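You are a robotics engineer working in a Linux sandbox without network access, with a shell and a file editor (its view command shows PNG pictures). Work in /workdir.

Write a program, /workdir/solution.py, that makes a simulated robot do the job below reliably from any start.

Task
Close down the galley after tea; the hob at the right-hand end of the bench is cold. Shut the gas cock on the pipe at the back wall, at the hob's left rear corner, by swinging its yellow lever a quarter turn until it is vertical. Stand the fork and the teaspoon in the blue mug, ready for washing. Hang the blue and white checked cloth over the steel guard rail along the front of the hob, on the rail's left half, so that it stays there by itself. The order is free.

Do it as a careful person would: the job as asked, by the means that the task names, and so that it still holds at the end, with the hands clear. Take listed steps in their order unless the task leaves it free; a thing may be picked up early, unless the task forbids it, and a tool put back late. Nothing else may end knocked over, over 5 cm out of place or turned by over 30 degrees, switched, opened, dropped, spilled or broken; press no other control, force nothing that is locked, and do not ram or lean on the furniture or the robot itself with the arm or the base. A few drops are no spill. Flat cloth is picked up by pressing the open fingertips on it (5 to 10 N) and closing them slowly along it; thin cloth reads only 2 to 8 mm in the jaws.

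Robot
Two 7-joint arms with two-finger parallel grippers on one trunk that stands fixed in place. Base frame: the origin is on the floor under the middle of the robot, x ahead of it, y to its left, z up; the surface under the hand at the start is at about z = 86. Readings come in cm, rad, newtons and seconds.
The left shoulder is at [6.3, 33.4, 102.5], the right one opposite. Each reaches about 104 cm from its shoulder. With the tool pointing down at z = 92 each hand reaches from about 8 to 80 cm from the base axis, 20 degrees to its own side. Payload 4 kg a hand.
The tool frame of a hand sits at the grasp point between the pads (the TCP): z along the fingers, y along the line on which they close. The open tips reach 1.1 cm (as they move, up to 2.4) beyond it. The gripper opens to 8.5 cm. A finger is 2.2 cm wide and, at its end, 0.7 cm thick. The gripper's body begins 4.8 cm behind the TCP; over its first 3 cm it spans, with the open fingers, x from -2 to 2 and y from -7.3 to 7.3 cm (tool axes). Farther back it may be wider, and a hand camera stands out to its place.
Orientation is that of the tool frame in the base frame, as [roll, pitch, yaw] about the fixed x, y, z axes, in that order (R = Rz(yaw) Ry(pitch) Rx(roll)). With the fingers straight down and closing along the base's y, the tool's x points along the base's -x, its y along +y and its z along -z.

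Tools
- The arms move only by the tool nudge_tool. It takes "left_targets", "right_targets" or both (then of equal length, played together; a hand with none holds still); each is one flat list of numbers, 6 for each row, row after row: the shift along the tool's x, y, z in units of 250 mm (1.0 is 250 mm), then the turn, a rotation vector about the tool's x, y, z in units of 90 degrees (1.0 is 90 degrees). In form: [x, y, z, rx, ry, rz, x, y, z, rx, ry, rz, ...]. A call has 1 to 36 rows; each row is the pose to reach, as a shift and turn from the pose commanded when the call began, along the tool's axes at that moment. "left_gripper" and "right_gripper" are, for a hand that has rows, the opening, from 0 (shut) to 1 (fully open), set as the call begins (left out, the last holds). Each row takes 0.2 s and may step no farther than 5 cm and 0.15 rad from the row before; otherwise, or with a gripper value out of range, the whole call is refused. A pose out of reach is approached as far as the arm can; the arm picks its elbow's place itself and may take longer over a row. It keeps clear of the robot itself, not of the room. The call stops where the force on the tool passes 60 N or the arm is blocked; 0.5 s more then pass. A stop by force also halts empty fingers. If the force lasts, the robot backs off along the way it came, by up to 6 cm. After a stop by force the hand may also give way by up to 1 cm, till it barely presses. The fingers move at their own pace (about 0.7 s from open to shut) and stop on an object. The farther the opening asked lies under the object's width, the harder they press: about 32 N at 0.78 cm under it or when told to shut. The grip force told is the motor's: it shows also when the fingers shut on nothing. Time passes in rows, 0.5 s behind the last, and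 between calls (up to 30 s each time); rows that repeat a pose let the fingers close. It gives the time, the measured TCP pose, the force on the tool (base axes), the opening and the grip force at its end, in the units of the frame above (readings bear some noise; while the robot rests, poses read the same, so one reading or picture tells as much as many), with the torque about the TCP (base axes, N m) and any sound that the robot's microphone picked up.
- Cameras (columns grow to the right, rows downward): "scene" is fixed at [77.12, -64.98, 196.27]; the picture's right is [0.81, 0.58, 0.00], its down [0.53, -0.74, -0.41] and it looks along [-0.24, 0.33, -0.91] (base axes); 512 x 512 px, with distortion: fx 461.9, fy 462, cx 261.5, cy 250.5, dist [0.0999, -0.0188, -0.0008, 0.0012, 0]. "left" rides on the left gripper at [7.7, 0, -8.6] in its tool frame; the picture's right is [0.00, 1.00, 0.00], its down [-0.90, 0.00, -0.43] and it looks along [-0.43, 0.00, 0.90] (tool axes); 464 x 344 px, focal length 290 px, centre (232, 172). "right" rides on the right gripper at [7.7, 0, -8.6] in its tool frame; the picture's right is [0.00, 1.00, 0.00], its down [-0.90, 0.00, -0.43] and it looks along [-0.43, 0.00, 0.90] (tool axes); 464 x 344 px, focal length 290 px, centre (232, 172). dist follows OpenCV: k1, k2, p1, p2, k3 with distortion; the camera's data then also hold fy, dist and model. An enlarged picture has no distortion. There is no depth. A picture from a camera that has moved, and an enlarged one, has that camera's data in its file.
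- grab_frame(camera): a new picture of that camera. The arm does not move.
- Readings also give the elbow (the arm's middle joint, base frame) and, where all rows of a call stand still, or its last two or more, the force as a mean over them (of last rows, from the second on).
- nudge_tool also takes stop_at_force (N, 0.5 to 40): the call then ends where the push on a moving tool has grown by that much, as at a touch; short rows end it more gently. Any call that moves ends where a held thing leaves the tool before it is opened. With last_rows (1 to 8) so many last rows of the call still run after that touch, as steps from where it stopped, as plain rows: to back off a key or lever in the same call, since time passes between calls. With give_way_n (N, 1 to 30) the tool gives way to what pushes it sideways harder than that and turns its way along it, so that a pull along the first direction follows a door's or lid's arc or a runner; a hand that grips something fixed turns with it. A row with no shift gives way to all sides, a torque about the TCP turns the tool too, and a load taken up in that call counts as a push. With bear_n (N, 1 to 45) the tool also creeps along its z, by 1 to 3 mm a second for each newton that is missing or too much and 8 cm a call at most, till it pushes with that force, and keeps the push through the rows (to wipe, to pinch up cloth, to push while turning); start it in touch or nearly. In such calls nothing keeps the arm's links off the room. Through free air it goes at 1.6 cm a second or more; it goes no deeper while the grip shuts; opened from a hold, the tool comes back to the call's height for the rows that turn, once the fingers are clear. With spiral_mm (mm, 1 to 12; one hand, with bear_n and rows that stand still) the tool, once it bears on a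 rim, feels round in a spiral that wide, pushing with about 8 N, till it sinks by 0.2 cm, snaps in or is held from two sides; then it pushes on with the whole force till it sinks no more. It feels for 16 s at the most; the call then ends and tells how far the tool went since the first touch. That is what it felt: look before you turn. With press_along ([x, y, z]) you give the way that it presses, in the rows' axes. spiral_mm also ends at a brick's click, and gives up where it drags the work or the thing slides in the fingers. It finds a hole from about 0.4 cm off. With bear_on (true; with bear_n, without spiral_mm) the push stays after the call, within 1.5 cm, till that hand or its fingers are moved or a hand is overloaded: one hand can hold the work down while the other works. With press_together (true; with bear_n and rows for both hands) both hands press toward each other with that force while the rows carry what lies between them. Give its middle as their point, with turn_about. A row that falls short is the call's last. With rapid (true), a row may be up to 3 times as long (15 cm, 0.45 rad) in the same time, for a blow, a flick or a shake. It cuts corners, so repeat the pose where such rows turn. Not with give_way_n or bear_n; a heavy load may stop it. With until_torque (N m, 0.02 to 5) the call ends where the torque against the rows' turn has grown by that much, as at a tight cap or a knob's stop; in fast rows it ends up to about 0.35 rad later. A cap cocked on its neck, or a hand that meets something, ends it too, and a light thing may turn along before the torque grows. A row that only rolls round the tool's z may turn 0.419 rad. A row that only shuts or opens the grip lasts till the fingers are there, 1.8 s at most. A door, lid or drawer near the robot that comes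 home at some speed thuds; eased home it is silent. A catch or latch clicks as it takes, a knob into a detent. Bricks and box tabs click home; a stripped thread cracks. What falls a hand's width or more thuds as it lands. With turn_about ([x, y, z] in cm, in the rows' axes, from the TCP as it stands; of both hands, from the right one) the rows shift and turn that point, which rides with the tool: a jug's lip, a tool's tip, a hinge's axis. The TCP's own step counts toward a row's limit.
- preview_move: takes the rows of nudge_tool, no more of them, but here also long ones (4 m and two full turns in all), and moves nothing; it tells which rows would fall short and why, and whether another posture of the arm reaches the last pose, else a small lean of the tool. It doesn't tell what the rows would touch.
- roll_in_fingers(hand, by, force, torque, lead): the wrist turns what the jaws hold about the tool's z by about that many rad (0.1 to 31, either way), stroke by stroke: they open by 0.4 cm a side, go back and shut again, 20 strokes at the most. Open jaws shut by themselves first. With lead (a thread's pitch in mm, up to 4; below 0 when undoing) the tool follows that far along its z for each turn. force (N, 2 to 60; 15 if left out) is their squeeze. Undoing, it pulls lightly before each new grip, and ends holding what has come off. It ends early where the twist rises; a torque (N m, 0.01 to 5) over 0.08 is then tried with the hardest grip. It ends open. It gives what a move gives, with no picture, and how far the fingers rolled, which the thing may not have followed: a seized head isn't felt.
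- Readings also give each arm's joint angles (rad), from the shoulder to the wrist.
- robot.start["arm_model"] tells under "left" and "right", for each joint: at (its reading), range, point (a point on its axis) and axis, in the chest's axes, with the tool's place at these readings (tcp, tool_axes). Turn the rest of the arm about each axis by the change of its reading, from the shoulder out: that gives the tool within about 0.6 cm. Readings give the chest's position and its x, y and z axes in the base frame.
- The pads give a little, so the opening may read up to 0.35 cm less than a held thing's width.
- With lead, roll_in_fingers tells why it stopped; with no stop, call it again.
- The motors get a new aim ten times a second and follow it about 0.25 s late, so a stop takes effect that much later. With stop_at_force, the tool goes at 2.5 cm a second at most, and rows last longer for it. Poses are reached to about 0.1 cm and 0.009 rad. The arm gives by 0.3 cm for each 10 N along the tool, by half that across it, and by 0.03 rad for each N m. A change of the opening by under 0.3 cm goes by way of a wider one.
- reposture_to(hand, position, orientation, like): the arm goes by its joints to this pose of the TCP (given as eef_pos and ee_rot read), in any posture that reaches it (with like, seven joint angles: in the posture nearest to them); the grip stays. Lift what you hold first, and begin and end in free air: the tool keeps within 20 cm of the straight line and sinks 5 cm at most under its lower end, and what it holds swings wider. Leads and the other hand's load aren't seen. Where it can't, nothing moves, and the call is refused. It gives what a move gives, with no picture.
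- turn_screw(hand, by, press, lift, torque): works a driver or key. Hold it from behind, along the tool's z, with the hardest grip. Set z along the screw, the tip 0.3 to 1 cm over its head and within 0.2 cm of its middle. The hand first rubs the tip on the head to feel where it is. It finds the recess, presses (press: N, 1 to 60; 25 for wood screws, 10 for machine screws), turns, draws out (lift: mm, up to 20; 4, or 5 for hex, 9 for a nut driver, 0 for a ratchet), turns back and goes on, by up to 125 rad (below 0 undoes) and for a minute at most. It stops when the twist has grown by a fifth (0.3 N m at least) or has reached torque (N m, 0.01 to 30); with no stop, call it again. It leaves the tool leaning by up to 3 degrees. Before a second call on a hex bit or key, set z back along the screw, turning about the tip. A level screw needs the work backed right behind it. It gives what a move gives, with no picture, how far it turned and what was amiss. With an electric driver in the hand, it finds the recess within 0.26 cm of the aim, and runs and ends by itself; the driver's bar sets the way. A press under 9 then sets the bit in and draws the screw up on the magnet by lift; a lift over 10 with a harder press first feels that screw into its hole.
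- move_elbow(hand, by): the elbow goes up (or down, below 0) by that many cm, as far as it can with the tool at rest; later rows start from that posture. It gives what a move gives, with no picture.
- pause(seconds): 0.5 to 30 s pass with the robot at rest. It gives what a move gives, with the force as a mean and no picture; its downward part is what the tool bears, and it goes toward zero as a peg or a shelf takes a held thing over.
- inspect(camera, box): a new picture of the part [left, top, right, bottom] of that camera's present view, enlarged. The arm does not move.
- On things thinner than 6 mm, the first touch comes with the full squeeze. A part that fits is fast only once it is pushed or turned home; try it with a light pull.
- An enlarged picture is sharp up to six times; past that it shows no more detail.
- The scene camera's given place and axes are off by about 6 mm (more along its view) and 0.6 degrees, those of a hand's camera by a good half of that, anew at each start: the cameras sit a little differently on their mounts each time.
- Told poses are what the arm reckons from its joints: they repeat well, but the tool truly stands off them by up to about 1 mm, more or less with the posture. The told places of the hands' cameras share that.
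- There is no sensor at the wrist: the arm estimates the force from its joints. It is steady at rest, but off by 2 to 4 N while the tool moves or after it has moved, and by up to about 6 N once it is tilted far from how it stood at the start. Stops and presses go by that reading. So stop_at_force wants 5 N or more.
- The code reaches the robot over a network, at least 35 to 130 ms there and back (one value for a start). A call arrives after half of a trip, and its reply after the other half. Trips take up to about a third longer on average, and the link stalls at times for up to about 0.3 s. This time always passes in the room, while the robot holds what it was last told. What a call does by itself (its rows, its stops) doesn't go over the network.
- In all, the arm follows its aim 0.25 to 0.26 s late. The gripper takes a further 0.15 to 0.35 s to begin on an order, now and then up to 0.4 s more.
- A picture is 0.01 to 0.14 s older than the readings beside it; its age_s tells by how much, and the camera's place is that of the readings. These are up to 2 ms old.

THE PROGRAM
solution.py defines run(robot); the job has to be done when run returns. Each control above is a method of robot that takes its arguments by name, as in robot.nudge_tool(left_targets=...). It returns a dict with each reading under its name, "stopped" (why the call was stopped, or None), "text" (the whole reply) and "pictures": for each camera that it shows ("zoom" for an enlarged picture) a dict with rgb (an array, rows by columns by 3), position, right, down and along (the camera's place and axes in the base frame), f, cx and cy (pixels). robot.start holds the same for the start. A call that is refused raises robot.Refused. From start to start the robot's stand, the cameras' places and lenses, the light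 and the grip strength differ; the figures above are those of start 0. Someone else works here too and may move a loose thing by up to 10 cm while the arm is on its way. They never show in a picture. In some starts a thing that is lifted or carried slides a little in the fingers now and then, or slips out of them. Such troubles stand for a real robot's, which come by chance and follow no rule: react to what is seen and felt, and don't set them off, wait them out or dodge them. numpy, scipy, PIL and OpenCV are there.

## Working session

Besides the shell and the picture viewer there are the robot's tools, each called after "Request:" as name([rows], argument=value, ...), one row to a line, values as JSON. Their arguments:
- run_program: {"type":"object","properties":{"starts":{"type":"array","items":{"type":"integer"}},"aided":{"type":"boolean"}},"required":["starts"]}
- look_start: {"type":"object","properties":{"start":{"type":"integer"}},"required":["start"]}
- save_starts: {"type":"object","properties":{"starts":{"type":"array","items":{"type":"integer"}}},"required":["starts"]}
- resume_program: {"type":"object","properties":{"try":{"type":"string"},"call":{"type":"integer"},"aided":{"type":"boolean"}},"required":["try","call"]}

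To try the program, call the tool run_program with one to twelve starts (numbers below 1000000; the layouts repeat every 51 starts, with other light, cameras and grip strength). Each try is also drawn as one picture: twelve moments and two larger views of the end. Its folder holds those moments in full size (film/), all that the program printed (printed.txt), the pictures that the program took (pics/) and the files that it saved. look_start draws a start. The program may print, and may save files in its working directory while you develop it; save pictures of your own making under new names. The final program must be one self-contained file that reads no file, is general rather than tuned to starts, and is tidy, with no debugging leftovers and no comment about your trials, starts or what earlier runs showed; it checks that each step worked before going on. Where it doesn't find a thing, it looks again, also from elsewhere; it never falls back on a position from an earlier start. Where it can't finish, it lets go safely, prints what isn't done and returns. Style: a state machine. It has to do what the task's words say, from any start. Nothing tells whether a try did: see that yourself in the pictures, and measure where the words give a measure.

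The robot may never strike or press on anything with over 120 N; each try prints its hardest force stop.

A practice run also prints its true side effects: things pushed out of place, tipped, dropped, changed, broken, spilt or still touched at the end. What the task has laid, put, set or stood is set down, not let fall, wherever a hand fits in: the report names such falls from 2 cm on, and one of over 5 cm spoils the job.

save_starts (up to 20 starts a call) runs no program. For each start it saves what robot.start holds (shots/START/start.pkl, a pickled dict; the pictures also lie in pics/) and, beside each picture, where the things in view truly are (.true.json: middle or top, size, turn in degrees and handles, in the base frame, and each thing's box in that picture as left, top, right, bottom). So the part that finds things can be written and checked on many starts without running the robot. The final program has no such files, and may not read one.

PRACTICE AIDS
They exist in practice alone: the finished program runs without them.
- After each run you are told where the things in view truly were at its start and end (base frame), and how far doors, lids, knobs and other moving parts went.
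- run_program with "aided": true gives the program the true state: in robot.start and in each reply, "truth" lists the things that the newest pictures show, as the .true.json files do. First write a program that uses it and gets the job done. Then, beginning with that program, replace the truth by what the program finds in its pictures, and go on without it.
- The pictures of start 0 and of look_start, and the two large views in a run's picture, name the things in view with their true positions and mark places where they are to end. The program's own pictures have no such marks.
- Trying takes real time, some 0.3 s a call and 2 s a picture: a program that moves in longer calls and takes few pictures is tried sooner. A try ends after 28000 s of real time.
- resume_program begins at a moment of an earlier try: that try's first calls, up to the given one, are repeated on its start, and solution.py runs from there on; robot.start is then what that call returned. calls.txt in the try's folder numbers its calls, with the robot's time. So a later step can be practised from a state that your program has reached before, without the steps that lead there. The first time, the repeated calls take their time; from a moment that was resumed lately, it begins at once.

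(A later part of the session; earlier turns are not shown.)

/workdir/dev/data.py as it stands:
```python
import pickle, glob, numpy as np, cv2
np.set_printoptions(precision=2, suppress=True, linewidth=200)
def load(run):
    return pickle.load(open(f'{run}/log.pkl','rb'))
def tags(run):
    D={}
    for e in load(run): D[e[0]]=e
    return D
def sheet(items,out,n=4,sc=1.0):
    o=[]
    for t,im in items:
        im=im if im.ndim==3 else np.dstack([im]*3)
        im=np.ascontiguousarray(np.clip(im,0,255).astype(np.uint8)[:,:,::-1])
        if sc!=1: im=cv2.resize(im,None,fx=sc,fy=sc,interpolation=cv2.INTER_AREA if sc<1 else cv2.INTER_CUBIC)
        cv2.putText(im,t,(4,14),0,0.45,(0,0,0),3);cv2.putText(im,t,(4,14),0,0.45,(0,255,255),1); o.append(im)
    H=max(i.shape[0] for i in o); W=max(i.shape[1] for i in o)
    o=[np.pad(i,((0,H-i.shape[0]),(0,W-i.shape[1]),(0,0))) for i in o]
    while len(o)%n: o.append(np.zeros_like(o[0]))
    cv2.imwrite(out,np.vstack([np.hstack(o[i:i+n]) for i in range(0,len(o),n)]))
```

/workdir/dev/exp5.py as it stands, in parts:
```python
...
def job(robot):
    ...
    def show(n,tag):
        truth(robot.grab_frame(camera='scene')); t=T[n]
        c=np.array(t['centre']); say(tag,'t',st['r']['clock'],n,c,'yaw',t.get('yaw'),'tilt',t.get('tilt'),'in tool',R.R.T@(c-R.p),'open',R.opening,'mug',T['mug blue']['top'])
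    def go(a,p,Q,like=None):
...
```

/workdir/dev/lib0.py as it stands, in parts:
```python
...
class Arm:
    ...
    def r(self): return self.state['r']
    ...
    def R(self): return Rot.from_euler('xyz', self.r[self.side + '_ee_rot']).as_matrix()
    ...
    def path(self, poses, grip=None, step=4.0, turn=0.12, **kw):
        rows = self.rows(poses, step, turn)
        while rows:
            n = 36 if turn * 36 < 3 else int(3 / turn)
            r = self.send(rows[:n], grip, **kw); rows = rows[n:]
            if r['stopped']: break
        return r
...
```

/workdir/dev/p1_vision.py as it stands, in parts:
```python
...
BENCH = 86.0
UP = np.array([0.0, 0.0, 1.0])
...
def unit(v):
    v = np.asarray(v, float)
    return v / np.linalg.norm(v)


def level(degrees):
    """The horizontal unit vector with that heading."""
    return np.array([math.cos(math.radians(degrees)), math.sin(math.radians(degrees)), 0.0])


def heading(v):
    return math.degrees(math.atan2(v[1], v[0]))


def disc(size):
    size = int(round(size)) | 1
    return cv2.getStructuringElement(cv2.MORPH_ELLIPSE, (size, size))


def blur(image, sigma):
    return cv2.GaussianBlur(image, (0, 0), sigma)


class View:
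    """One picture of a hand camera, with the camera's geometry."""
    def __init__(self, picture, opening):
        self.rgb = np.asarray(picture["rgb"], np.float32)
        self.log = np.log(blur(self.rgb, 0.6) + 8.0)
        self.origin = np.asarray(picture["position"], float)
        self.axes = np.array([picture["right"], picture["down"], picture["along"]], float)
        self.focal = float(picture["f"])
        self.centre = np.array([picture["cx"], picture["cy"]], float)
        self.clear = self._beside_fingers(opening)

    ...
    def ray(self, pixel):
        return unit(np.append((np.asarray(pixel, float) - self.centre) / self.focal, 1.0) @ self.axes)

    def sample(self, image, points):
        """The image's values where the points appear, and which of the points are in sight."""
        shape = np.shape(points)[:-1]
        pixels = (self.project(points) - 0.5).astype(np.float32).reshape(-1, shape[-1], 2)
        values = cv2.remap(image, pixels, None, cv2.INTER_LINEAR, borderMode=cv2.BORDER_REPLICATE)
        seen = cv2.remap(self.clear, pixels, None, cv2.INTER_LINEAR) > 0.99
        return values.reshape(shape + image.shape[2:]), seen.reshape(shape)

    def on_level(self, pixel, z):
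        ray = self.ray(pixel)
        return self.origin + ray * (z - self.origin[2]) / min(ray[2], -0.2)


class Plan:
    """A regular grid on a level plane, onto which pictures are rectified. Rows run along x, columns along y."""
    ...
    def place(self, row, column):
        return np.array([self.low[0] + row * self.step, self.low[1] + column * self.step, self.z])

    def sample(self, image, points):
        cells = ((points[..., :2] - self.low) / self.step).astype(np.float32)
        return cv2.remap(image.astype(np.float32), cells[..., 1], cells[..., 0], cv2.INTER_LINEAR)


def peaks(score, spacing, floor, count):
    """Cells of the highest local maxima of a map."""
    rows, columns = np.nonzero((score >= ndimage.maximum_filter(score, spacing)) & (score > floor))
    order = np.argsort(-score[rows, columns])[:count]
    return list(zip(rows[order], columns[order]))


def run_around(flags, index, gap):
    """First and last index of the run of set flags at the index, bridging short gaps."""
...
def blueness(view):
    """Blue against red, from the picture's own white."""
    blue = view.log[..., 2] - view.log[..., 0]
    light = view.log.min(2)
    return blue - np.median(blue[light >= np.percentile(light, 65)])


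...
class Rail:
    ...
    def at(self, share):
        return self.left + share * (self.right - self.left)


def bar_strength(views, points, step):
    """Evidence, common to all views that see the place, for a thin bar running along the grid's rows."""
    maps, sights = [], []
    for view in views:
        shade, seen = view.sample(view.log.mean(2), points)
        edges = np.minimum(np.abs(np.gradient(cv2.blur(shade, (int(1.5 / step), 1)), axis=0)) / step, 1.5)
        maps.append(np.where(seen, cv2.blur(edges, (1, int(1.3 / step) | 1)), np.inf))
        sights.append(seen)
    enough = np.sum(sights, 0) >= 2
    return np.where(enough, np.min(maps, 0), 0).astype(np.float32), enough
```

View /workdir/dev/s1.png

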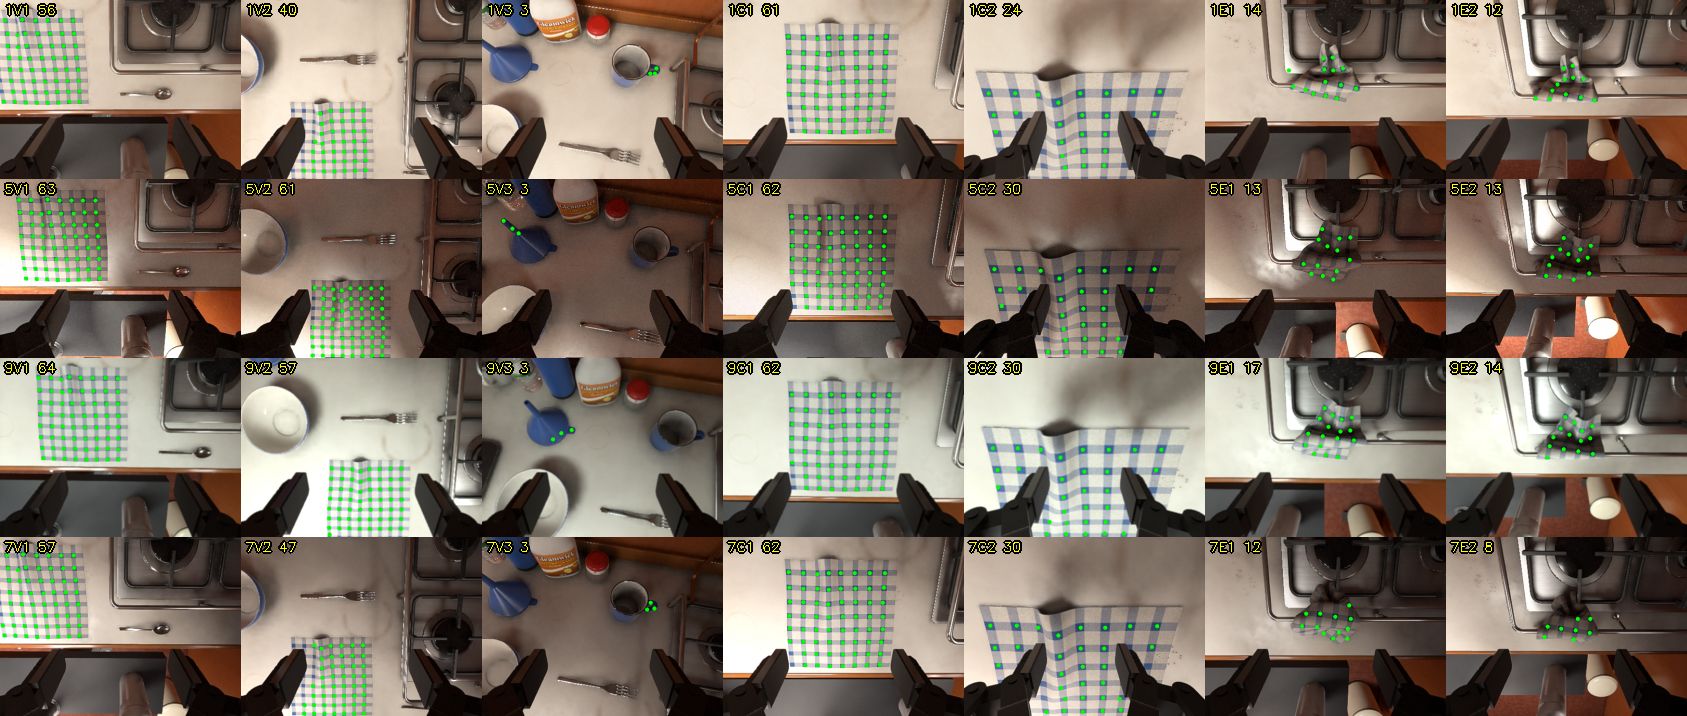

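View /workdir/dev/s2.png

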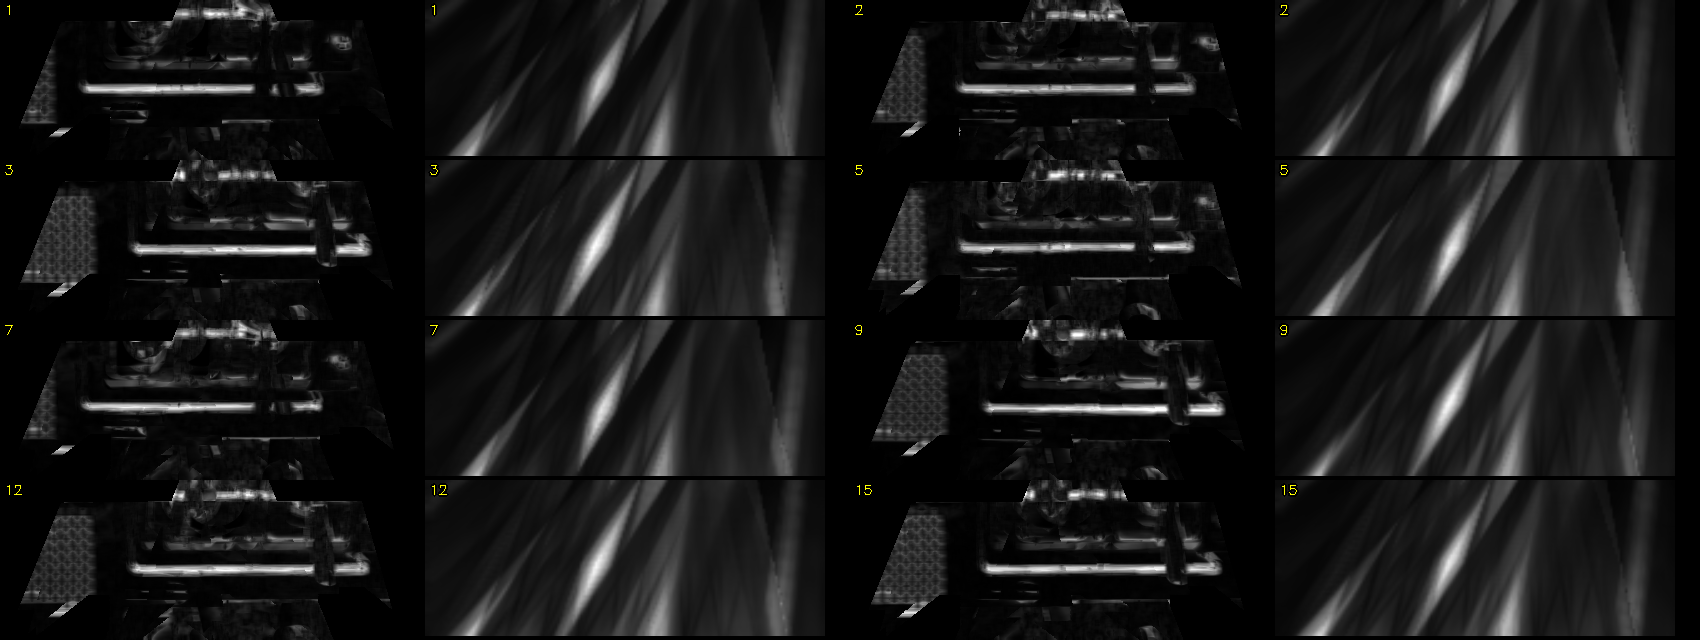

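```bash
cd /workdir/dev; python3 - <<'E'
s=open('p1_vision.py').read()
i=s.index('def bar_strength(')
s=s[:i]+'''def bar_strength(views, points, step):
    """Evidence, common to all views that see the place, for a thin bar running along the grid's rows."""
    maps, sights = [], []
    for view in views:
        shade, seen = view.sample(view.shade, points)
        edges = np.minimum(np.abs(np.gradient(cv2.blur(shade, (int(1.5 / step), 1)), axis=0)) / step, 1.5)
        maps.append(np.where(seen, cv2.blur(edges, (1, int(1.3 / step) | 1)), np.inf))
        sights.append(seen)
    enough = np.sum(sights, 0) >= 2
    common = np.where(enough, np.min(maps, 0), 0).astype(np.float32)
    wide, reach = cv2.blur(common, (1, int(1.5 / step) | 1)), int(2.2 / step)
    return common - (np.roll(wide, reach, 0) + np.roll(wide, -reach, 0)) / 2, enough


def find_rail(views):
    """The long level bar that runs across in front of the robot, well above the bench."""
    step = 0.25
    feet = np.array([view.on_level(view.centre, BENCH) for view in views])
    low, high = feet.min(0) - (14, 28, 0), feet.max(0) + (14, 28, 0)
    best = (0, None, None)
    for z in np.arange(BENCH + 5.5, BENCH + 14, 0.75):
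        plan = Plan(low, high, z, step)
        strength, _ = bar_strength(views, plan.points, step)
        rows, columns = strength.shape
        for slope in np.arange(-0.2, 0.201, 0.0125):
            shear = np.array([[1, 0, 0], [slope, 1, -slope * columns / 2]])
            sums = cv2.warpAffine(strength, shear, (columns, rows), flags=cv2.INTER_LINEAR | cv2.WARP_INVERSE_MAP).sum(1)
            if sums.max() > best[0]:
                best = (sums.max(), plan.place(np.argmax(sums), columns / 2), unit([slope, 1, 0]))
    _, point, along = best
    if point is None:
        return None
    s, t = np.arange(-60, 60, step), np.arange(-4, 4.01, step)

    def profile(shift):
        direction = unit(along + [shift[2] / 40, 0, 0])
        middle = point + [shift[0] + shift[1] * lean, 0, shift[1]]
        strip = middle + t[:, None, None] * np.cross(direction, UP) + s[None, :, None] * direction
        strength, enough = bar_strength(views, strip, step)
        return strength[len(t) // 2 - 1:len(t) // 2 + 2].mean(0), enough[len(t) // 2], strip[len(t) // 2]

    sight = np.mean([view.origin for view in views], 0) - point
    lean = sight[0] / sight[2]
    fit = optimize.minimize(lambda shift: -profile(shift)[0].sum(), np.zeros(3), method="Nelder-Mead",
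                            options={"initial_simplex": np.vstack([np.zeros(3), np.diag([0.2, 0.6, 0.3])]), "xatol": 0.03, "fatol": 0.1})
    strength, enough, line = profile(fit.x)
    smooth = ndimage.uniform_filter1d(strength, int(20 / step))
    present = ndimage.binary_opening(strength > 0.35 * smooth.max(), np.ones(int(1.5 / step)))
    run = run_around(present, np.argmax(smooth), int(9 / step))
    if smooth.max() < 0.2 or run is None or (run[1] - run[0]) * step < 30:
        return None
    if not enough[max(run[0] - 8, 0):run[1] + 9].all():
        return None
    return Rail(line[run[1]], line[run[0]])
'''
s=s.replace("        self.origin = np.asarray","        self.shade = self.log.mean(2)\n        self.origin = np.asarray")
open('p1_vision.py','w').write(s)
E
cat > t_rail.py <<'E'
import sys,time; sys.path.insert(0,'/workdir/dev')
from data import *
from p1_vision import *
for tg in (['V1','R2','R4','R3','R1'],['V1','R4','R3','R1'],['R2','R4','R3','R1']):
  for s in (1,2,3,5,7,9,12,15):
    D=tags(f'/workdir/runs/010_start{s}'); dy=[0,10,5][s%3]
    V=[View(D[t][1],D[t][5]) for t in tg]; t0=time.time(); r=find_rail(V)
    print(s,r and (r.left-[0,dy,0],r.right-[0,dy,0],r.at(.25)-[0,dy,0]),round(time.time()-t0,2))
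E
python3 t_rail.py
```

```text
1 (array([ 38.07, -36.68,  93.82]), array([ 37.8 , -84.18,  93.82]), array([ 38.  , -48.55,  93.82])) 0.54
2 (array([ 37.72, -36.74,  93.63]), array([ 37.76, -83.74,  93.63]), array([ 37.73, -48.49,  93.63])) 0.59
3 (array([ 37.96, -36.92,  94.03]), array([ 37.51, -83.66,  94.03]), array([ 37.85, -48.6 ,  94.03])) 0.55
5 (array([ 38.51, -37.37,  94.22]), array([ 38.51, -83.62,  94.22]), array([ 38.51, -48.93,  94.22])) 0.54
7 (array([ 38.08, -36.56,  93.51]), array([ 38.14, -84.06,  93.51]), array([ 38.1 , -48.44,  93.51])) 0.55
9 (array([ 38.16, -37.49,  94.03]), array([ 37.7 , -84.73,  94.03]), array([ 38.04, -49.3 ,  94.03])) 0.57
12 (array([ 37.72, -36.69,  93.94]), array([ 38.09, -82.18,  93.94]), array([ 37.81, -48.06,  93.94])) 0.55
15 (array([ 37.89, -37.01,  94.16]), array([ 38.25, -82.26,  94.16]), array([ 37.98, -48.32,  94.16])) 0.61
1 (array([ 38.17, -36.68,  94.42]), array([ 38.14, -83.93,  94.42]), array([ 38.16, -48.49,  94.42])) 0.55
2 (array([ 37.73, -36.74,  93.65]), array([ 37.76, -83.74,  93.65]), array([ 37.74, -48.49,  93.65])) 0.52
3 (array([ 37.77, -36.92,  93.77]), array([ 37.37, -83.91,  93.77]), array([ 37.67, -48.67,  93.77])) 0.56
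5 (array([ 38.51, -37.37,  94.25]), array([ 38.54, -83.37,  94.25]), array([ 38.52, -48.87,  94.25])) 0.5
7 (array([ 38.08, -36.56,  93.09]), array([ 38.06, -70.31,  93.09]), array([ 38.08, -45.  ,  93.09])) 0.56
9 (array([ 38.13, -37.49,  93.97]), array([ 37.66, -84.73,  93.97]), array([ 38.01, -49.3 ,  93.97])) 0.63
12 (array([ 37.77, -36.69,  93.49]), array([ 37.42, -84.19,  93.49]), array([ 37.68, -48.56,  93.49])) 0.54
15 (array([ 37.91, -37.26,  94.17]), array([ 38.25, -82.26,  94.17]), array([ 37.99, -48.51,  94.17])) 0.37
1 (array([ 37.85, -36.55,  93.98]), array([ 37.87, -70.55,  93.98]), array([ 37.85, -45.05,  93.98])) 0.44
2 (array([ 37.67, -36.62,  93.57]), array([ 37.76, -83.62,  93.57]), array([ 37.69, -48.37,  93.57])) 0.45
3 (array([ 37.73, -36.67,  93.8 ]), array([ 37.56, -83.91,  93.8 ]), array([ 37.69, -48.48,  93.8 ])) 0.39
5 (array([ 37.96, -36.87,  93.44]), array([ 38.06, -83.87,  93.44]), array([ 37.98, -48.62,  93.44])) 0.52
7 (array([ 38.28, -36.06,  93.27]), array([ 37.86, -84.31,  93.27]), array([ 38.18, -48.13,  93.27])) 0.47
9 (array([ 38.23, -36.99,  94.12]), array([ 37.71, -84.73,  94.12]), array([ 38.1 , -48.92,  94.12])) 0.45
12 (array([ 37.55, -36.31,  93.58]), array([ 37.74, -84.06,  93.58]), array([ 37.59, -48.25,  93.58])) 0.53
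15 (array([ 38.  , -36.51,  93.87]), array([ 37.84, -82.76,  93.87]), array([ 37.96, -48.07,  93.87])) 0.26
```

```bash
cd /workdir/dev; sed -i 's/strength > 0.35 \* smooth.max()/strength > 0.25 * smooth.max()/' p1_vision.py; cat >> p1_vision.py <<'E'


# ---------------------------------------------------------------- mug

@dataclass
class Mug:
    rim: np.ndarray
    radius: float

    @property
    def foot(self):
        return np.array([self.rim[0], self.rim[1], BENCH])


CIRCLE = np.array([level(degrees) for degrees in range(0, 360, 6)])


def mug_colours(view, blue, mug):
    """How well the view shows a blue wall under this rim and a pale inside; None if it does not show them."""
    facing = heading(view.origin - mug.rim)
    wall = np.array([[mug.foot + 0.88 * mug.radius * level(facing + turn) + share * (mug.rim - mug.foot)
                      for turn in range(-50, 51, 10)] for share in np.linspace(0.15, 0.8, 6)])
    outside, seen = view.sample(blue, wall)
    inside, seen_inside = view.sample(blue, mug.rim + 0.6 * mug.radius * CIRCLE)
    if seen.mean() < 0.5 or seen_inside.mean() < 0.5:
        return None
    return float((outside[seen] > 0.17).mean() * (inside[seen_inside] < 0.17).mean())


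def find_mug(views, known=None):
    """The upright blue mug, by its dark rim. Its size takes two views; one does where the size is known."""
    step = 0.25
    ridges = [np.minimum(blur(cv2.morphologyEx(view.shade, cv2.MORPH_BLACKHAT, disc(13)), 1.0), 0.6) for view in views]
    blues = [blueness(view) for view in views]
    heights = [known.rim[2]] if known else np.arange(BENCH + 6, BENCH + 12.1, 0.6)
    radii = [known.radius] if known else np.arange(3.2, 5.3, 0.4)
    needed = 1 if known else 2
    feet = np.array([view.on_level(view.centre, BENCH + 8) for view in views])
    distance = np.hypot(*np.mgrid[-28:29, -28:29]) * step
    guesses = []
    for z in heights:
        plan = Plan(feet.min(0) - 26, feet.max(0) + 26, z, step)
        samples = [view.sample(ridge, plan.points) for view, ridge in zip(views, ridges)]
        count = np.sum([seen for _, seen in samples], 0)
        mean = (np.sum([value * seen for value, seen in samples], 0) / np.maximum(count, needed)).astype(np.float32)
        for radius in radii:
            ring, sides = np.abs(distance - radius) < 0.25, np.abs(np.abs(distance - radius) - 0.9) < 0.25
            score = cv2.filter2D(mean, -1, (ring / ring.sum() - sides / sides.sum()).astype(np.float32))
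            guesses += [(score[cell], Mug(plan.place(*cell), radius)) for cell in peaks(score, 17, 0.06, 4)]

    def rim_strength(mug):
        samples = [view.sample(ridge, mug.rim + mug.radius * CIRCLE) for view, ridge in zip(views, ridges)]
        return [value[seen].mean() for value, seen in samples if seen.mean() > 0.6]

    def merit(mug):
        colours = [c for c in (mug_colours(view, blue, mug) for view, blue in zip(views, blues)) if c is not None]
        return np.mean(colours) if len(colours) >= needed else 0.0

    rated = [(strength * merit(mug), mug) for strength, mug in sorted(guesses, key=lambda guess: -guess[0])[:80]]
    if not rated:
        return None
    first = max(rated, key=lambda guess: guess[0])[1]

    def varied(change):
        change = np.pad(change, (0, 4 - len(change)))
        return Mug(first.rim + change[:3], first.radius + change[3])

    free = 2 if known else 4
    fit = optimize.minimize(lambda change: -sum(rim_strength(varied(change))), np.zeros(free), method="Nelder-Mead",
                            options={"initial_simplex": np.vstack([np.zeros(free), 0.25 * np.eye(free)]), "xatol": 0.02})
    mug = varied(fit.x)
    strengths = rim_strength(mug)
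    mug.why = np.round(strengths, 2), round(merit(mug), 2)
    return mug if len(strengths) >= needed and np.mean(strengths) > 0.2 and merit(mug) > 0.55 else None
E
cat > t_mug.py <<'E'
import sys,time; sys.path.insert(0,'/workdir/dev')
from data import *
from p1_vision import *
for s in (1,2,3,5,7,9,12,15):
    D=tags(f'/workdir/runs/010_start{s}'); dy=[0,10,5][s%3]
    def V(t): return View(D[t][1],D[t][5] if t[0]!='M' else 8.5)
    def rep(name,m,t): print(s,name,m and (m.rim-np.array(D[t][2]['mug blue']['top'])*[1,1,0],round(m.radius,2),m.why),round(time.time()-t0,2))
    t0=time.time(); m=find_mug([V('V2'),V('V3'),V('V4')]); rep('234',m,'V3')
    t0=time.time(); m2=find_mug([V('V3'),V('M0fork')]); rep('3M',m2,'V3')
    t0=time.time(); rep('neg',find_mug([V('V1'),V('V2'),V('R1'),V('R2')]),'V3')
    for t in ('M0fork','M1fork','M2fork','M2teaspoon','M3','E3','V2','R1'):
        t0=time.time(); rep('  '+t,find_mug([V(t)],m),t)
E
python3 t_mug.py; python3 t_rail.py | cut -c1-90
```

```text
1 234 (array([-0.16,  0.29, 94.32]), np.float64(4.32), (array([0.32, 0.34], dtype=float32), np.float64(0.82))) 1.19
1 3M (array([-0.09,  0.26, 94.19]), np.float64(4.29), (array([0.31, 0.45], dtype=float32), np.float64(0.86))) 0.62
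1 neg None 1.54
1   M0fork (array([-0.21,  0.41, 94.32]), np.float64(4.32), (array([0.42], dtype=float32), np.float64(0.97))) 0.04
1   M1fork (array([-0.19,  0.37, 94.32]), np.float64(4.32), (array([0.45], dtype=float32), np.float64(0.97))) 0.04
1   M2fork (array([-0.16,  0.35, 94.32]), np.float64(4.32), (array([0.42], dtype=float32), np.float64(0.98))) 0.04
1   M2teaspoon None 0.04
1   M3 (array([-0.19,  0.37, 94.32]), np.float64(4.32), (array([0.41], dtype=float32), np.float64(0.97))) 0.04
1   E3 None 0.04
1   V2 None 0.04
1   R1 None 0.03
2 234 (array([ 0.17,  0.26, 93.4 ]), np.float64(4.33), (array([0.26, 0.27], dtype=float32), np.float64(0.73))) 1.24
2 3M (array([-0.36,  0.55, 94.78]), np.float64(4.11), (array([0.24, 0.21], dtype=float32), np.float64(0.9))) 0.71
2 neg None 1.61
2   M0fork (array([ 0.45, -0.93, 93.4 ]), np.float64(4.33), (array([0.22], dtype=float32), np.float64(1.0))) 0.04
2   M1fork (array([ 0.46, -0.88, 93.4 ]), np.float64(4.33), (array([0.27], dtype=float32), np.float64(1.0))) 0.04
2   M2fork (array([ 0.48, -0.95, 93.4 ]), np.float64(4.33), (array([0.27], dtype=float32), np.float64(1.0))) 0.04
2   M2teaspoon (array([ 1.54, -1.2 , 93.4 ]), np.float64(4.33), (array([0.26], dtype=float32), np.float64(0.82))) 0.04
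2   M3 (array([ 0.47, -0.95, 93.4 ]), np.float64(4.33), (array([0.23], dtype=float32), np.float64(1.0))) 0.04
2   E3 None 0.04
2   V2 None 0.04
2   R1 None 0.04
3 234 (array([ 0.08,  0.03, 93.26]), np.float64(4.34), (array([0.49, 0.52], dtype=float32), np.float64(0.78))) 1.35
3 3M (array([-0.55,  0.69, 94.87]), np.float64(4.14), (array([0.49, 0.37], dtype=float32), np.float64(0.97))) 0.9
3 neg None 1.36
3   M0fork (array([ 0.36, -1.08, 93.26]), np.float64(4.34), (array([0.38], dtype=float32), np.float64(1.0))) 0.03
3   M1fork (array([ 0.31, -1.  , 93.26]), np.float64(4.34), (array([0.43], dtype=float32), np.float64(1.0))) 0.03
3   M2fork (array([ 0.31, -0.98, 93.26]), np.float64(4.34), (array([0.41], dtype=float32), np.float64(1.0))) 0.03
3   M2teaspoon (array([ 0.19, -0.86, 93.26]), np.float64(4.34), (array([0.34], dtype=float32), np.float64(1.0))) 0.02
3   M3 (array([ 0.27, -1.02, 93.26]), np.float64(4.34), (array([0.42], dtype=float32), np.float64(0.98))) 0.03
3   E3 None 0.04
3   V2 None 0.04
3   R1 None 0.04
5 234 (array([ 0.52,  0.28, 92.71]), np.float64(4.34), (array([0.49, 0.45], dtype=float32), np.float64(0.71))) 1.29
5 3M (array([ 0.13,  0.45, 93.35]), np.float64(4.27), (array([0.48, 0.22], dtype=float32), np.float64(0.89))) 0.86
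5 neg None 1.43
5   M0fork (array([ 0.02, -0.06, 92.71]), np.float64(4.34), (array([0.34], dtype=float32), np.float64(0.98))) 0.03
5   M1fork (array([ 0.02, -0.05, 92.71]), np.float64(4.34), (array([0.36], dtype=float32), np.float64(0.97))) 0.03
5   M2fork (array([ 0.02, -0.1 , 92.71]), np.float64(4.34), (array([0.34], dtype=float32), np.float64(0.94))) 0.03
5   M2teaspoon (array([ 0.09, -0.11, 92.71]), np.float64(4.34), (array([0.3], dtype=float32), np.float64(0.98))) 0.03
5   M3 (array([ 0.05, -0.14, 92.71]), np.float64(4.34), (array([0.34], dtype=float32), np.float64(0.98))) 0.03
5   E3 None 0.03
5   V2 None 0.04
5   R1 None 0.04
7 234 (array([ 0.45,  0.45, 93.77]), np.float64(4.35), (array([0.32, 0.34], dtype=float32), np.float64(0.89))) 1.33
7 3M (array([-0.29,  0.6 , 95.06]), np.float64(4.19), (array([0.31, 0.28], dtype=float32), np.float64(0.96))) 0.68
7 neg None 1.52
7   M0fork (array([ 0.16, -0.78, 93.77]), np.float64(4.35), (array([0.28], dtype=float32), np.float64(0.98))) 0.04
7   M1fork (array([ 0.23, -0.77, 93.77]), np.float64(4.35), (array([0.33], dtype=float32), np.float64(0.98))) 0.04
7   M2fork (array([ 0.23, -0.75, 93.77]), np.float64(4.35), (array([0.31], dtype=float32), np.float64(1.0))) 0.04
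7   M2teaspoon None 0.04
7   M3 (array([ 0.22, -0.78, 93.77]), np.float64(4.35), (array([0.33], dtype=float32), np.float64(0.98))) 0.04
7   E3 None 0.03
7   V2 None 0.03
7   R1 None 0.04
9 234 (array([-0.  , -0.32, 94.03]), np.float64(4.36), (array([0.22, 0.21], dtype=float32), np.float64(0.78))) 1.33
9 3M (array([ 0.55, -0.91, 92.75]), np.float64(4.51), (array([0.22, 0.46], dtype=float32), np.float64(0.92))) 0.72
9 neg None 1.52
9   M0fork (array([-0.11,  0.37, 94.03]), np.float64(4.36), (array([0.44], dtype=float32), np.float64(0.97))) 0.04
9   M1fork (array([-0.11,  0.32, 94.03]), np.float64(4.36), (array([0.44], dtype=float32), np.float64(0.95))) 0.04
9   M2fork (array([-0.02,  0.27, 94.03]), np.float64(4.36), (array([0.41], dtype=float32), np.float64(1.0))) 0.04
9   M2teaspoon (array([ 0.72,  0.3 , 94.03]), np.float64(4.36), (array([0.3], dtype=float32), np.float64(0.89))) 0.05
9   M3 (array([-0.02,  0.35, 94.03]), np.float64(4.36), (array([0.42], dtype=float32), np.float64(0.97))) 0.04
9   E3 None 0.04
9   V2 None 0.04
9   R1 None 0.04
12 234 (array([ 0.02,  0.14, 93.47]), np.float64(4.31), (array([0.36, 0.38], dtype=float32), np.float64(0.71))) 1.29
12 3M (array([-0.01,  0.52, 94.89]), np.float64(4.13), (array([0.16, 0.4 ], dtype=float32), np.float64(0.89))) 0.69
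12 neg None 1.57
12   M0fork (array([ 0.73, -0.95, 93.47]), np.float64(4.31), (array([0.39], dtype=float32), np.float64(1.0))) 0.04
12   M1fork (array([ 0.73, -0.91, 93.47]), np.float64(4.31), (array([0.43], dtype=float32), np.float64(1.0))) 0.04
12   M2fork (array([ 0.76, -0.93, 93.47]), np.float64(4.31), (array([0.41], dtype=float32), np.float64(1.0))) 0.04
12   M2teaspoon (array([ 0.83, -1.  , 93.47]), np.float64(4.31), (array([0.35], dtype=float32), np.float64(1.0))) 0.04
12   M3 (array([ 0.69, -1.  , 93.47]), np.float64(4.31), (array([0.42], dtype=float32), np.float64(1.0))) 0.04
12   E3 None 0.04
12   V2 None 0.04
12   R1 None 0.04
15 234 (array([ 0.01,  0.15, 93.78]), np.float64(4.32), (array([0.39, 0.4 ], dtype=float32), np.float64(0.78))) 1.3
15 3M (array([-0.23,  0.37, 94.29]), np.float64(4.22), (array([0.38, 0.4 ], dtype=float32), np.float64(0.98))) 0.92
15 neg None 1.37
15   M0fork (array([-0.1 , -0.13, 93.78]), np.float64(4.32), (array([0.41], dtype=float32), np.float64(1.0))) 0.02
15   M1fork (array([-0.08, -0.1 , 93.78]), np.float64(4.32), (array([0.46], dtype=float32), np.float64(1.0))) 0.02
15   M2fork (array([-0.04, -0.16, 93.78]), np.float64(4.32), (array([0.4], dtype=float32), np.float64(1.0))) 0.02
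15   M2teaspoon (array([ 1.66,  0.79, 93.78]), np.float64(4.32), (array([0.29], dtype=float32), np.float64(0.64))) 0.02
15   M3 (array([-0.03, -0.13, 93.78]), np.float64(4.32), (array([0.41], dtype=float32), np.float64(1.0))) 0.02
15   E3 None 0.02
15   V2 None 0.02
15   R1 None 0.03
1 (array([ 38.07, -36.43,  93.82]), array([ 37.8 , -84.43,  93.82]), array([ 38.  , -48.43
2 (array([ 37.72, -36.49,  93.63]), array([ 37.76, -83.99,  93.63]), array([ 37.73, -48.37
3 (array([ 37.96, -36.67,  94.03]), array([ 37.5 , -84.16,  94.03]), array([ 37.85, -48.54
5 (array([ 38.51, -37.12,  94.22]), array([ 38.51, -83.87,  94.22]), array([ 38.51, -48.81
7 (array([ 38.08, -36.31,  93.51]), array([ 38.14, -84.31,  93.51]), array([ 38.1 , -48.31
9 (array([ 38.16, -37.24,  94.03]), array([ 37.69, -84.98,  94.03]), array([ 38.05, -49.17
12 (array([ 37.72, -36.44,  93.94]), array([ 38.11, -83.93,  93.94]), array([ 37.81, -48.3
15 (array([ 37.89, -36.76,  94.16]), array([ 38.25, -82.51,  94.16]), array([ 37.98, -48.2
1 (array([ 38.17, -36.43,  94.42]), array([ 38.14, -84.43,  94.42]), array([ 38.16, -48.43
2 (array([ 37.73, -36.49,  93.65]), array([ 37.76, -83.99,  93.65]), array([ 37.74, -48.37
3 (array([ 37.78, -36.67,  93.77]), array([ 37.36, -84.41,  93.77]), array([ 37.67, -48.6 
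5 (array([ 38.51, -37.12,  94.25]), array([ 38.54, -83.62,  94.25]), array([ 38.52, -48.75
7 (array([ 38.08, -36.31,  93.09]), array([ 38.05, -84.56,  93.09]), array([ 38.07, -48.38
9 (array([ 38.13, -37.24,  93.97]), array([ 37.65, -84.98,  93.97]), array([ 38.01, -49.17
12 (array([ 37.77, -36.44,  93.49]), array([ 37.42, -84.19,  93.49]), array([ 37.68, -48.3
15 (array([ 37.9 , -36.76,  94.17]), array([ 38.25, -82.51,  94.17]), array([ 37.99, -48.2
1 (array([ 37.85, -36.05,  93.98]), array([ 37.88, -84.3 ,  93.98]), array([ 37.86, -48.12
2 (array([ 37.67, -36.37,  93.57]), array([ 37.76, -83.87,  93.57]), array([ 37.69, -48.24
3 (array([ 37.73, -36.42,  93.8 ]), array([ 37.56, -84.16,  93.8 ]), array([ 37.69, -48.35
5 (array([ 37.96, -36.62,  93.44]), array([ 38.06, -84.12,  93.44]), array([ 37.98, -48.5 
7 (array([ 38.28, -35.81,  93.27]), array([ 37.86, -84.56,  93.27]), array([ 38.18, -48.  
9 (array([ 38.23, -36.74,  94.12]), array([ 37.71, -84.98,  94.12]), array([ 38.1 , -48.8 
12 (array([ 37.55, -36.06,  93.58]), array([ 37.74, -84.06,  93.58]), array([ 37.59, -48.0
15 (array([ 38.  , -36.26,  93.87]), array([ 37.83, -84.51,  93.87]), array([ 37.96, -48.3
```

```bash
cd /workdir/dev
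cat > /tmp/a.py <<'E'
import sys; sys.path.insert(0,'/workdir/dev')
from data import *
from p1_vision import *
it=[]
for s in (1,2,5,9,12,15):
  for t in ['L1','L2','L3','L4']:
    D=tags(f'/workdir/runs/010_start{s}')
    v=View(D[t][1],D[t][5]); b=v.log@np.array([-1,2,-1.],np.float32)
    im=np.dstack([np.clip(b*200,0,255),np.clip(b*200,0,255),(b>.5)*255])
    it.append((f'{s}{t} {np.percentile(b,99.7):.2f}',im[:220,100:420]))
sheet(it,'s1.png',6,.88)
E
python3 /tmp/a.py
```

```text
(no output)
```

View /workdir/dev/s1.png

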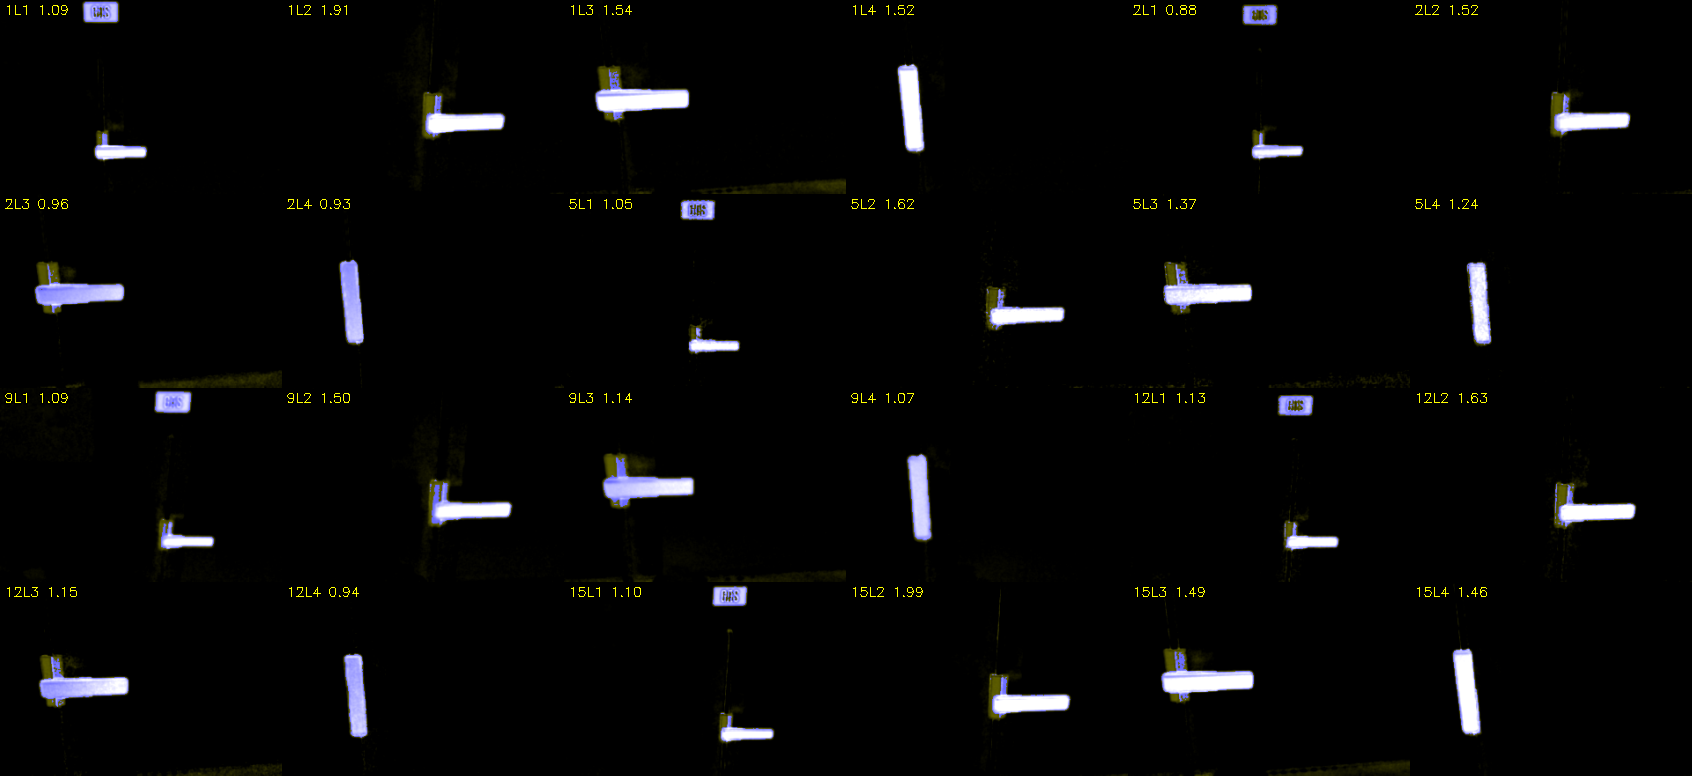

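```bash
cd /workdir/dev; cat >> p1_vision.py <<'E'


# ---------------------------------------------------------------- gas cock

@dataclass
class Lever:
    hub: np.ndarray
    tip: np.ndarray
    width: float

    @property
    def length(self):
        return float(np.linalg.norm(self.tip - self.hub))

    @property
    def along(self):
        return unit(self.tip - self.hub)

    @property
    def middle(self):
        return (self.hub + self.tip) / 2

    @property
    def off_vertical(self):
        return math.degrees(math.acos(min(abs(self.along[2]), 1.0)))


def yellow_bars(view):
    """Plain yellow bars in the picture: the pixels of both ends, the width, and the brass seen round each end."""
    yellow = (view.log @ np.array([-1, 2, -1], np.float32)) * view.clear
    yellow[view.log[..., 0] < view.log[..., 1] - 0.25] = 0
    labels, count = ndimage.label(yellow > 0.45)
    rows, columns = np.indices(yellow.shape)
    bars = []
    for label in 1 + np.nonzero(np.bincount(labels.ravel(), minlength=2)[1:] > 80)[0]:
        blob = (labels == label) & (yellow > 0.5 * np.percentile(yellow[labels == label], 75))
        pixels = np.column_stack([columns[blob], rows[blob]]).astype(np.float32)
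        inlying = np.ones(len(pixels), bool)
        for _ in range(4):
            ux, uy, x, y = cv2.fitLine(pixels[inlying], cv2.DIST_L1, 0, 0.01, 0.01).ravel()
            s, t = (pixels - (x, y)) @ (ux, uy), (pixels - (x, y)) @ (-uy, ux)
            sections = np.bincount((s - s.min()).astype(int))
            width = float(np.median(sections))
            inlying = np.abs(t) < 0.6 * width
        filled = np.nonzero(np.bincount((s[inlying] - s.min()).astype(int)) > 0.5 * width)[0]
        if not len(filled) or not 3.2 < (filled[-1] - filled[0]) / max(width, 1) < 8 or inlying.mean() < 0.7:
            continue
        ends = np.array([(x, y) + (s.min() + k) * np.array([ux, uy]) for k in (filled[0] - 0.5, filled[-1] + 1)])
        if not ndimage.binary_erosion(view.clear, iterations=3)[blob].all():
            continue
        beside = np.abs((columns - x) * -uy + (rows - y) * ux) > 0.8 * width
        brass = [float(np.clip(yellow - 0.15, 0, 0.4)[beside & (np.hypot(columns - u, rows - v) < 2 * width)].sum()) for u, v in ends]
        bars.append((ends + 0.5, width, np.array(brass) / width ** 2))
    return bars


def crossing(views, pixels):
    """The point nearest to the pixels' rays, and how far they pass from it."""
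    across = [np.eye(3) - np.outer(ray, ray) for ray in (view.ray(pixel) for view, pixel in zip(views, pixels))]
    point = np.linalg.solve(sum(across), sum(a @ view.origin for a, view in zip(across, views)))
    return point, max(np.linalg.norm(a @ (point - view.origin)) for a, view in zip(across, views))


def find_lever(first, second):
    """The cock's yellow lever, from two views."""
    best, least = None, 1.0
    for ends, width, brass in yellow_bars(first):
        for others, _, other_brass in yellow_bars(second):
            if (ends[1] - ends[0]) @ (others[1] - others[0]) < 0:
                others, other_brass = others[::-1], other_brass[::-1]
            middle, miss = crossing((first, second), (ends.mean(0), others.mean(0)))
            points = [crossing((first, second), pair)[0] for pair in zip(ends, others)]
            hub = int(np.argmax(brass + other_brass))
            depth = (middle - first.origin) @ first.axes[2]
            lever = Lever(points[hub], points[1 - hub], width * depth / first.focal)
            lever.why = round(miss, 2), np.round(brass + other_brass, 2)
            if miss < least and depth > 5 and 5 < lever.length < 14 and middle[2] > BENCH + 5:
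                best, least = lever, miss
    return best
E
cat > t_lev.py <<'E'
import sys,time; sys.path.insert(0,'/workdir/dev')
from data import *
from p1_vision import *
for s in (1,2,3,5,7,9,12,15):
    D=tags(f'/workdir/runs/010_start{s}'); dy=[0,10,5][s%3]
    def V(t): return View(D[t][1],D[t][5] if t[0]!='M' else 8.5)
    for a,b in (('L1','L3'),('L2','L3'),('L4','M0fork')):
        t0=time.time(); l=find_lever(V(a),V(b)); print(s,a,b,l and (l.hub-[0,dy,0],l.tip-[0,dy,0],round(l.width,2),round(l.off_vertical),l.why),round(time.time()-t0,2))
    print({t:len(yellow_bars(V(t))) for t in D if len(yellow_bars(V(t)))})
E
python3 t_lev.py | sed 's/np.float64//g; s/array//g'
```

```text
1 L1 L3 (([ 93.99, -40.53, 105.22]), ([ 94.27, -48.46, 105.07]), (1.88), 89, ((0.04), ([0.65, 0.  ]))) 0.16
1 L2 L3 (([ 94.1 , -40.48, 105.14]), ([ 93.99, -48.46, 105.15]), (1.46), 90, ((0.01), ([0.89, 0.  ]))) 0.14
1 L4 M0fork (([ 94.25, -41.66, 103.98]), ([ 93.99, -41.49, 112.14]), (1.68), 2, ((0.06), ([0.  , 0.65]))) 0.12
{'L1': 1, 'L2': 1, 'L3': 1, 'L4': 1, 'M0fork': 1, 'Hfork': 1, 'M2fork': 1, 'M0teaspoon': 1, 'Hteaspoon': 1, 'M2teaspoon': 1, 'M3': 1}
2 L1 L3 (([ 95.65, -40.57, 104.76]), ([ 95.38, -48.86, 104.84]), (1.58), 89, ((0.04), ([0.65, 0.  ]))) 0.16
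2 L2 L3 (([ 95.19, -40.69, 104.9 ]), ([ 95.15, -48.88, 104.92]), (1.53), 90, ((0.01), ([0.75, 0.  ]))) 0.15
2 L4 M0fork (([ 94.17, -41.92, 103.91]), ([ 93.95, -41.78, 111.9 ]), (1.69), 2, ((0.19), ([0.  , 0.54]))) 0.12
{'L1': 1, 'L2': 1, 'L3': 1, 'L4': 1, 'M0fork': 1, 'M2fork': 2, 'M0teaspoon': 1, 'M1teaspoon': 1, 'M2teaspoon': 2, 'M3': 1}
3 L1 L3 (([ 95.06, -40.82, 104.52]), ([ 94.91, -48.97, 104.56]), (1.28), 90, ((0.02), ([0.97, 0.  ]))) 0.13
3 L2 L3 (([ 95.01, -40.85, 104.55]), ([ 94.66, -48.93, 104.64]), (1.51), 89, ((0.02), ([0.93, 0.  ]))) 0.13
3 L4 M0fork (([ 94.11, -42.07, 104.07]), ([ 93.94, -41.97, 112.02]), (1.59), 1, ((0.2), ([0.  , 0.56]))) 0.09
{'L1': 1, 'L2': 1, 'L3': 1, 'L4': 1, 'M0fork': 1, 'Hfork': 1, 'M2fork': 2, 'M0teaspoon': 1, 'Hteaspoon': 1, 'M2teaspoon': 1, 'M3': 1}
5 L1 L3 (([ 95.78, -40.63, 104.69]), ([ 95.77, -48.69, 104.65]), (1.44), 90, ((0.07), ([0.69, 0.  ]))) 0.14
5 L2 L3 (([ 95.46, -40.74, 104.77]), ([ 95.06, -48.66, 104.86]), (1.43), 89, ((0.03), ([0.76, 0.  ]))) 0.14
5 L4 M0fork None 0.09
{'V4': 1, 'L1': 1, 'L2': 1, 'L3': 1, 'L4': 1, 'M2fork': 1, 'E3': 1}
7 L1 L3 (([ 94.97, -40.65, 105.26]), ([ 94.74, -48.58, 105.28]), (1.99), 90, ((0.03), ([0.54, 0.  ]))) 0.13
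7 L2 L3 (([ 94.82, -40.69, 105.24]), ([ 94.75, -48.7 , 105.24]), (1.5), 90, ((0.03), ([0.81, 0.  ]))) 0.12
7 L4 M0fork (([ 93.95, -41.83, 104.68]), ([ 93.86, -41.78, 112.66]), (1.58), 1, ((0.22), ([0. , 0.3]))) 0.06
{'L1': 1, 'L2': 1, 'L3': 1, 'L4': 1, 'M0fork': 1, 'M2fork': 1, 'M0teaspoon': 1, 'M1teaspoon': 1, 'M2teaspoon': 1, 'M3': 1}
9 L1 L3 (([ 94.11, -41.08, 105.09]), ([ 93.57, -48.92, 105.24]), (1.37), 89, ((0.06), ([1.01, 0.  ]))) 0.16
9 L2 L3 (([ 94.27, -41.1 , 105.07]), ([ 93.95, -48.99, 105.14]), (1.46), 90, ((0.06), ([0.98, 0.  ]))) 0.16
9 L4 M0fork (([ 94.69, -42.1 , 103.73]), ([ 94.48, -42.02, 112.  ]), (1.64), 2, ((0.12), ([0.  , 0.29]))) 0.11
{'L1': 1, 'L2': 1, 'L3': 1, 'L4': 1, 'M0fork': 1, 'M2fork': 1, 'M0teaspoon': 1, 'Hteaspoon': 1, 'M2teaspoon': 1, 'M3': 1}
12 L1 L3 (([ 95.16, -41.02, 104.38]), ([ 95.32, -49.28, 104.39]), (1.43), 90, ((0.07), ([0.89, 0.  ]))) 0.13
12 L2 L3 (([ 94.94, -41.05, 104.43]), ([ 94.56, -49.1 , 104.58]), (1.51), 89, ((0.03), ([0.88, 0.  ]))) 0.13
12 L4 M0fork (([ 94.42, -42.17, 103.83]), ([ 94.35, -42.02, 111.85]), (1.63), 1, ((0.28), ([0.  , 0.37]))) 0.09
{'V4': 1, 'L1': 1, 'L2': 1, 'L3': 1, 'L4': 1, 'M0fork': 1, 'M0teaspoon': 1, 'M2teaspoon': 1, 'M3': 1}
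15 L1 L3 (([ 95.03, -40.83, 104.75]), ([ 95.13, -49.04, 104.77]), (1.42), 90, ((0.07), ([0.83, 0.  ]))) 0.09
15 L2 L3 (([ 94.64, -40.96, 104.94]), ([ 94.77, -49.03, 104.95]), (1.5), 90, ((0.02), ([0.85, 0.  ]))) 0.11
15 L4 M0fork (([ 94.06, -42.04, 103.94]), ([ 93.78, -41.85, 111.93]), (1.67), 2, ((0.18), ([0.  , 0.38]))) 0.11
{'L1': 1, 'L2': 1, 'L3': 1, 'L4': 1, 'M0fork': 2, 'M2fork': 2, 'M0teaspoon': 2, 'Hteaspoon': 1, 'M2teaspoon': 1, 'M3': 2}
```

```bash
cd /workdir/dev; cat > /tmp/a.py <<'E'
import sys; sys.path.insert(0,'/workdir/dev')
from data import *
from p1_vision import *
it=[]
for s in (1,2,3,5,7,9,12,15):
  D=tags(f'/workdir/runs/010_start{s}')
  for n in ['fork','teaspoon']:
    a=View(D['M0'+n][1],8.5); b=View(D['M1'+n][1],8.5); p,R=D['M1'+n][3:5]
    d=b.log-a.log; d=d-cv2.medianBlur(np.clip(d*60+128,0,255).astype(np.uint8),17).astype(np.float32)/60+128/60; d=np.abs(d).max(2)
    A,B=np.meshgrid(np.arange(-8,20,.075),np.arange(-3,8,.075))
    pts=p-A[...,None]*R[:,0]+B[...,None]*R[:,2]
    im,_=b.sample(d,pts); im=np.dstack([im*500]*3); rgb,_=b.sample(b.rgb,pts)
    for x in (0,14.5 if n=='fork' else 11.4):
        cv2.circle(im,(int((x+8)/.075),int(5/.075)),3,(255,0,0),-1)
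    it+=[(f'{s}{n}',im)]
    if s in(1,12): it+=[(f'{s}{n}',rgb*1.5)]
sheet(it,'s1.png',4,1)
E
python3 /tmp/a.py
```

```text
(no output)
```

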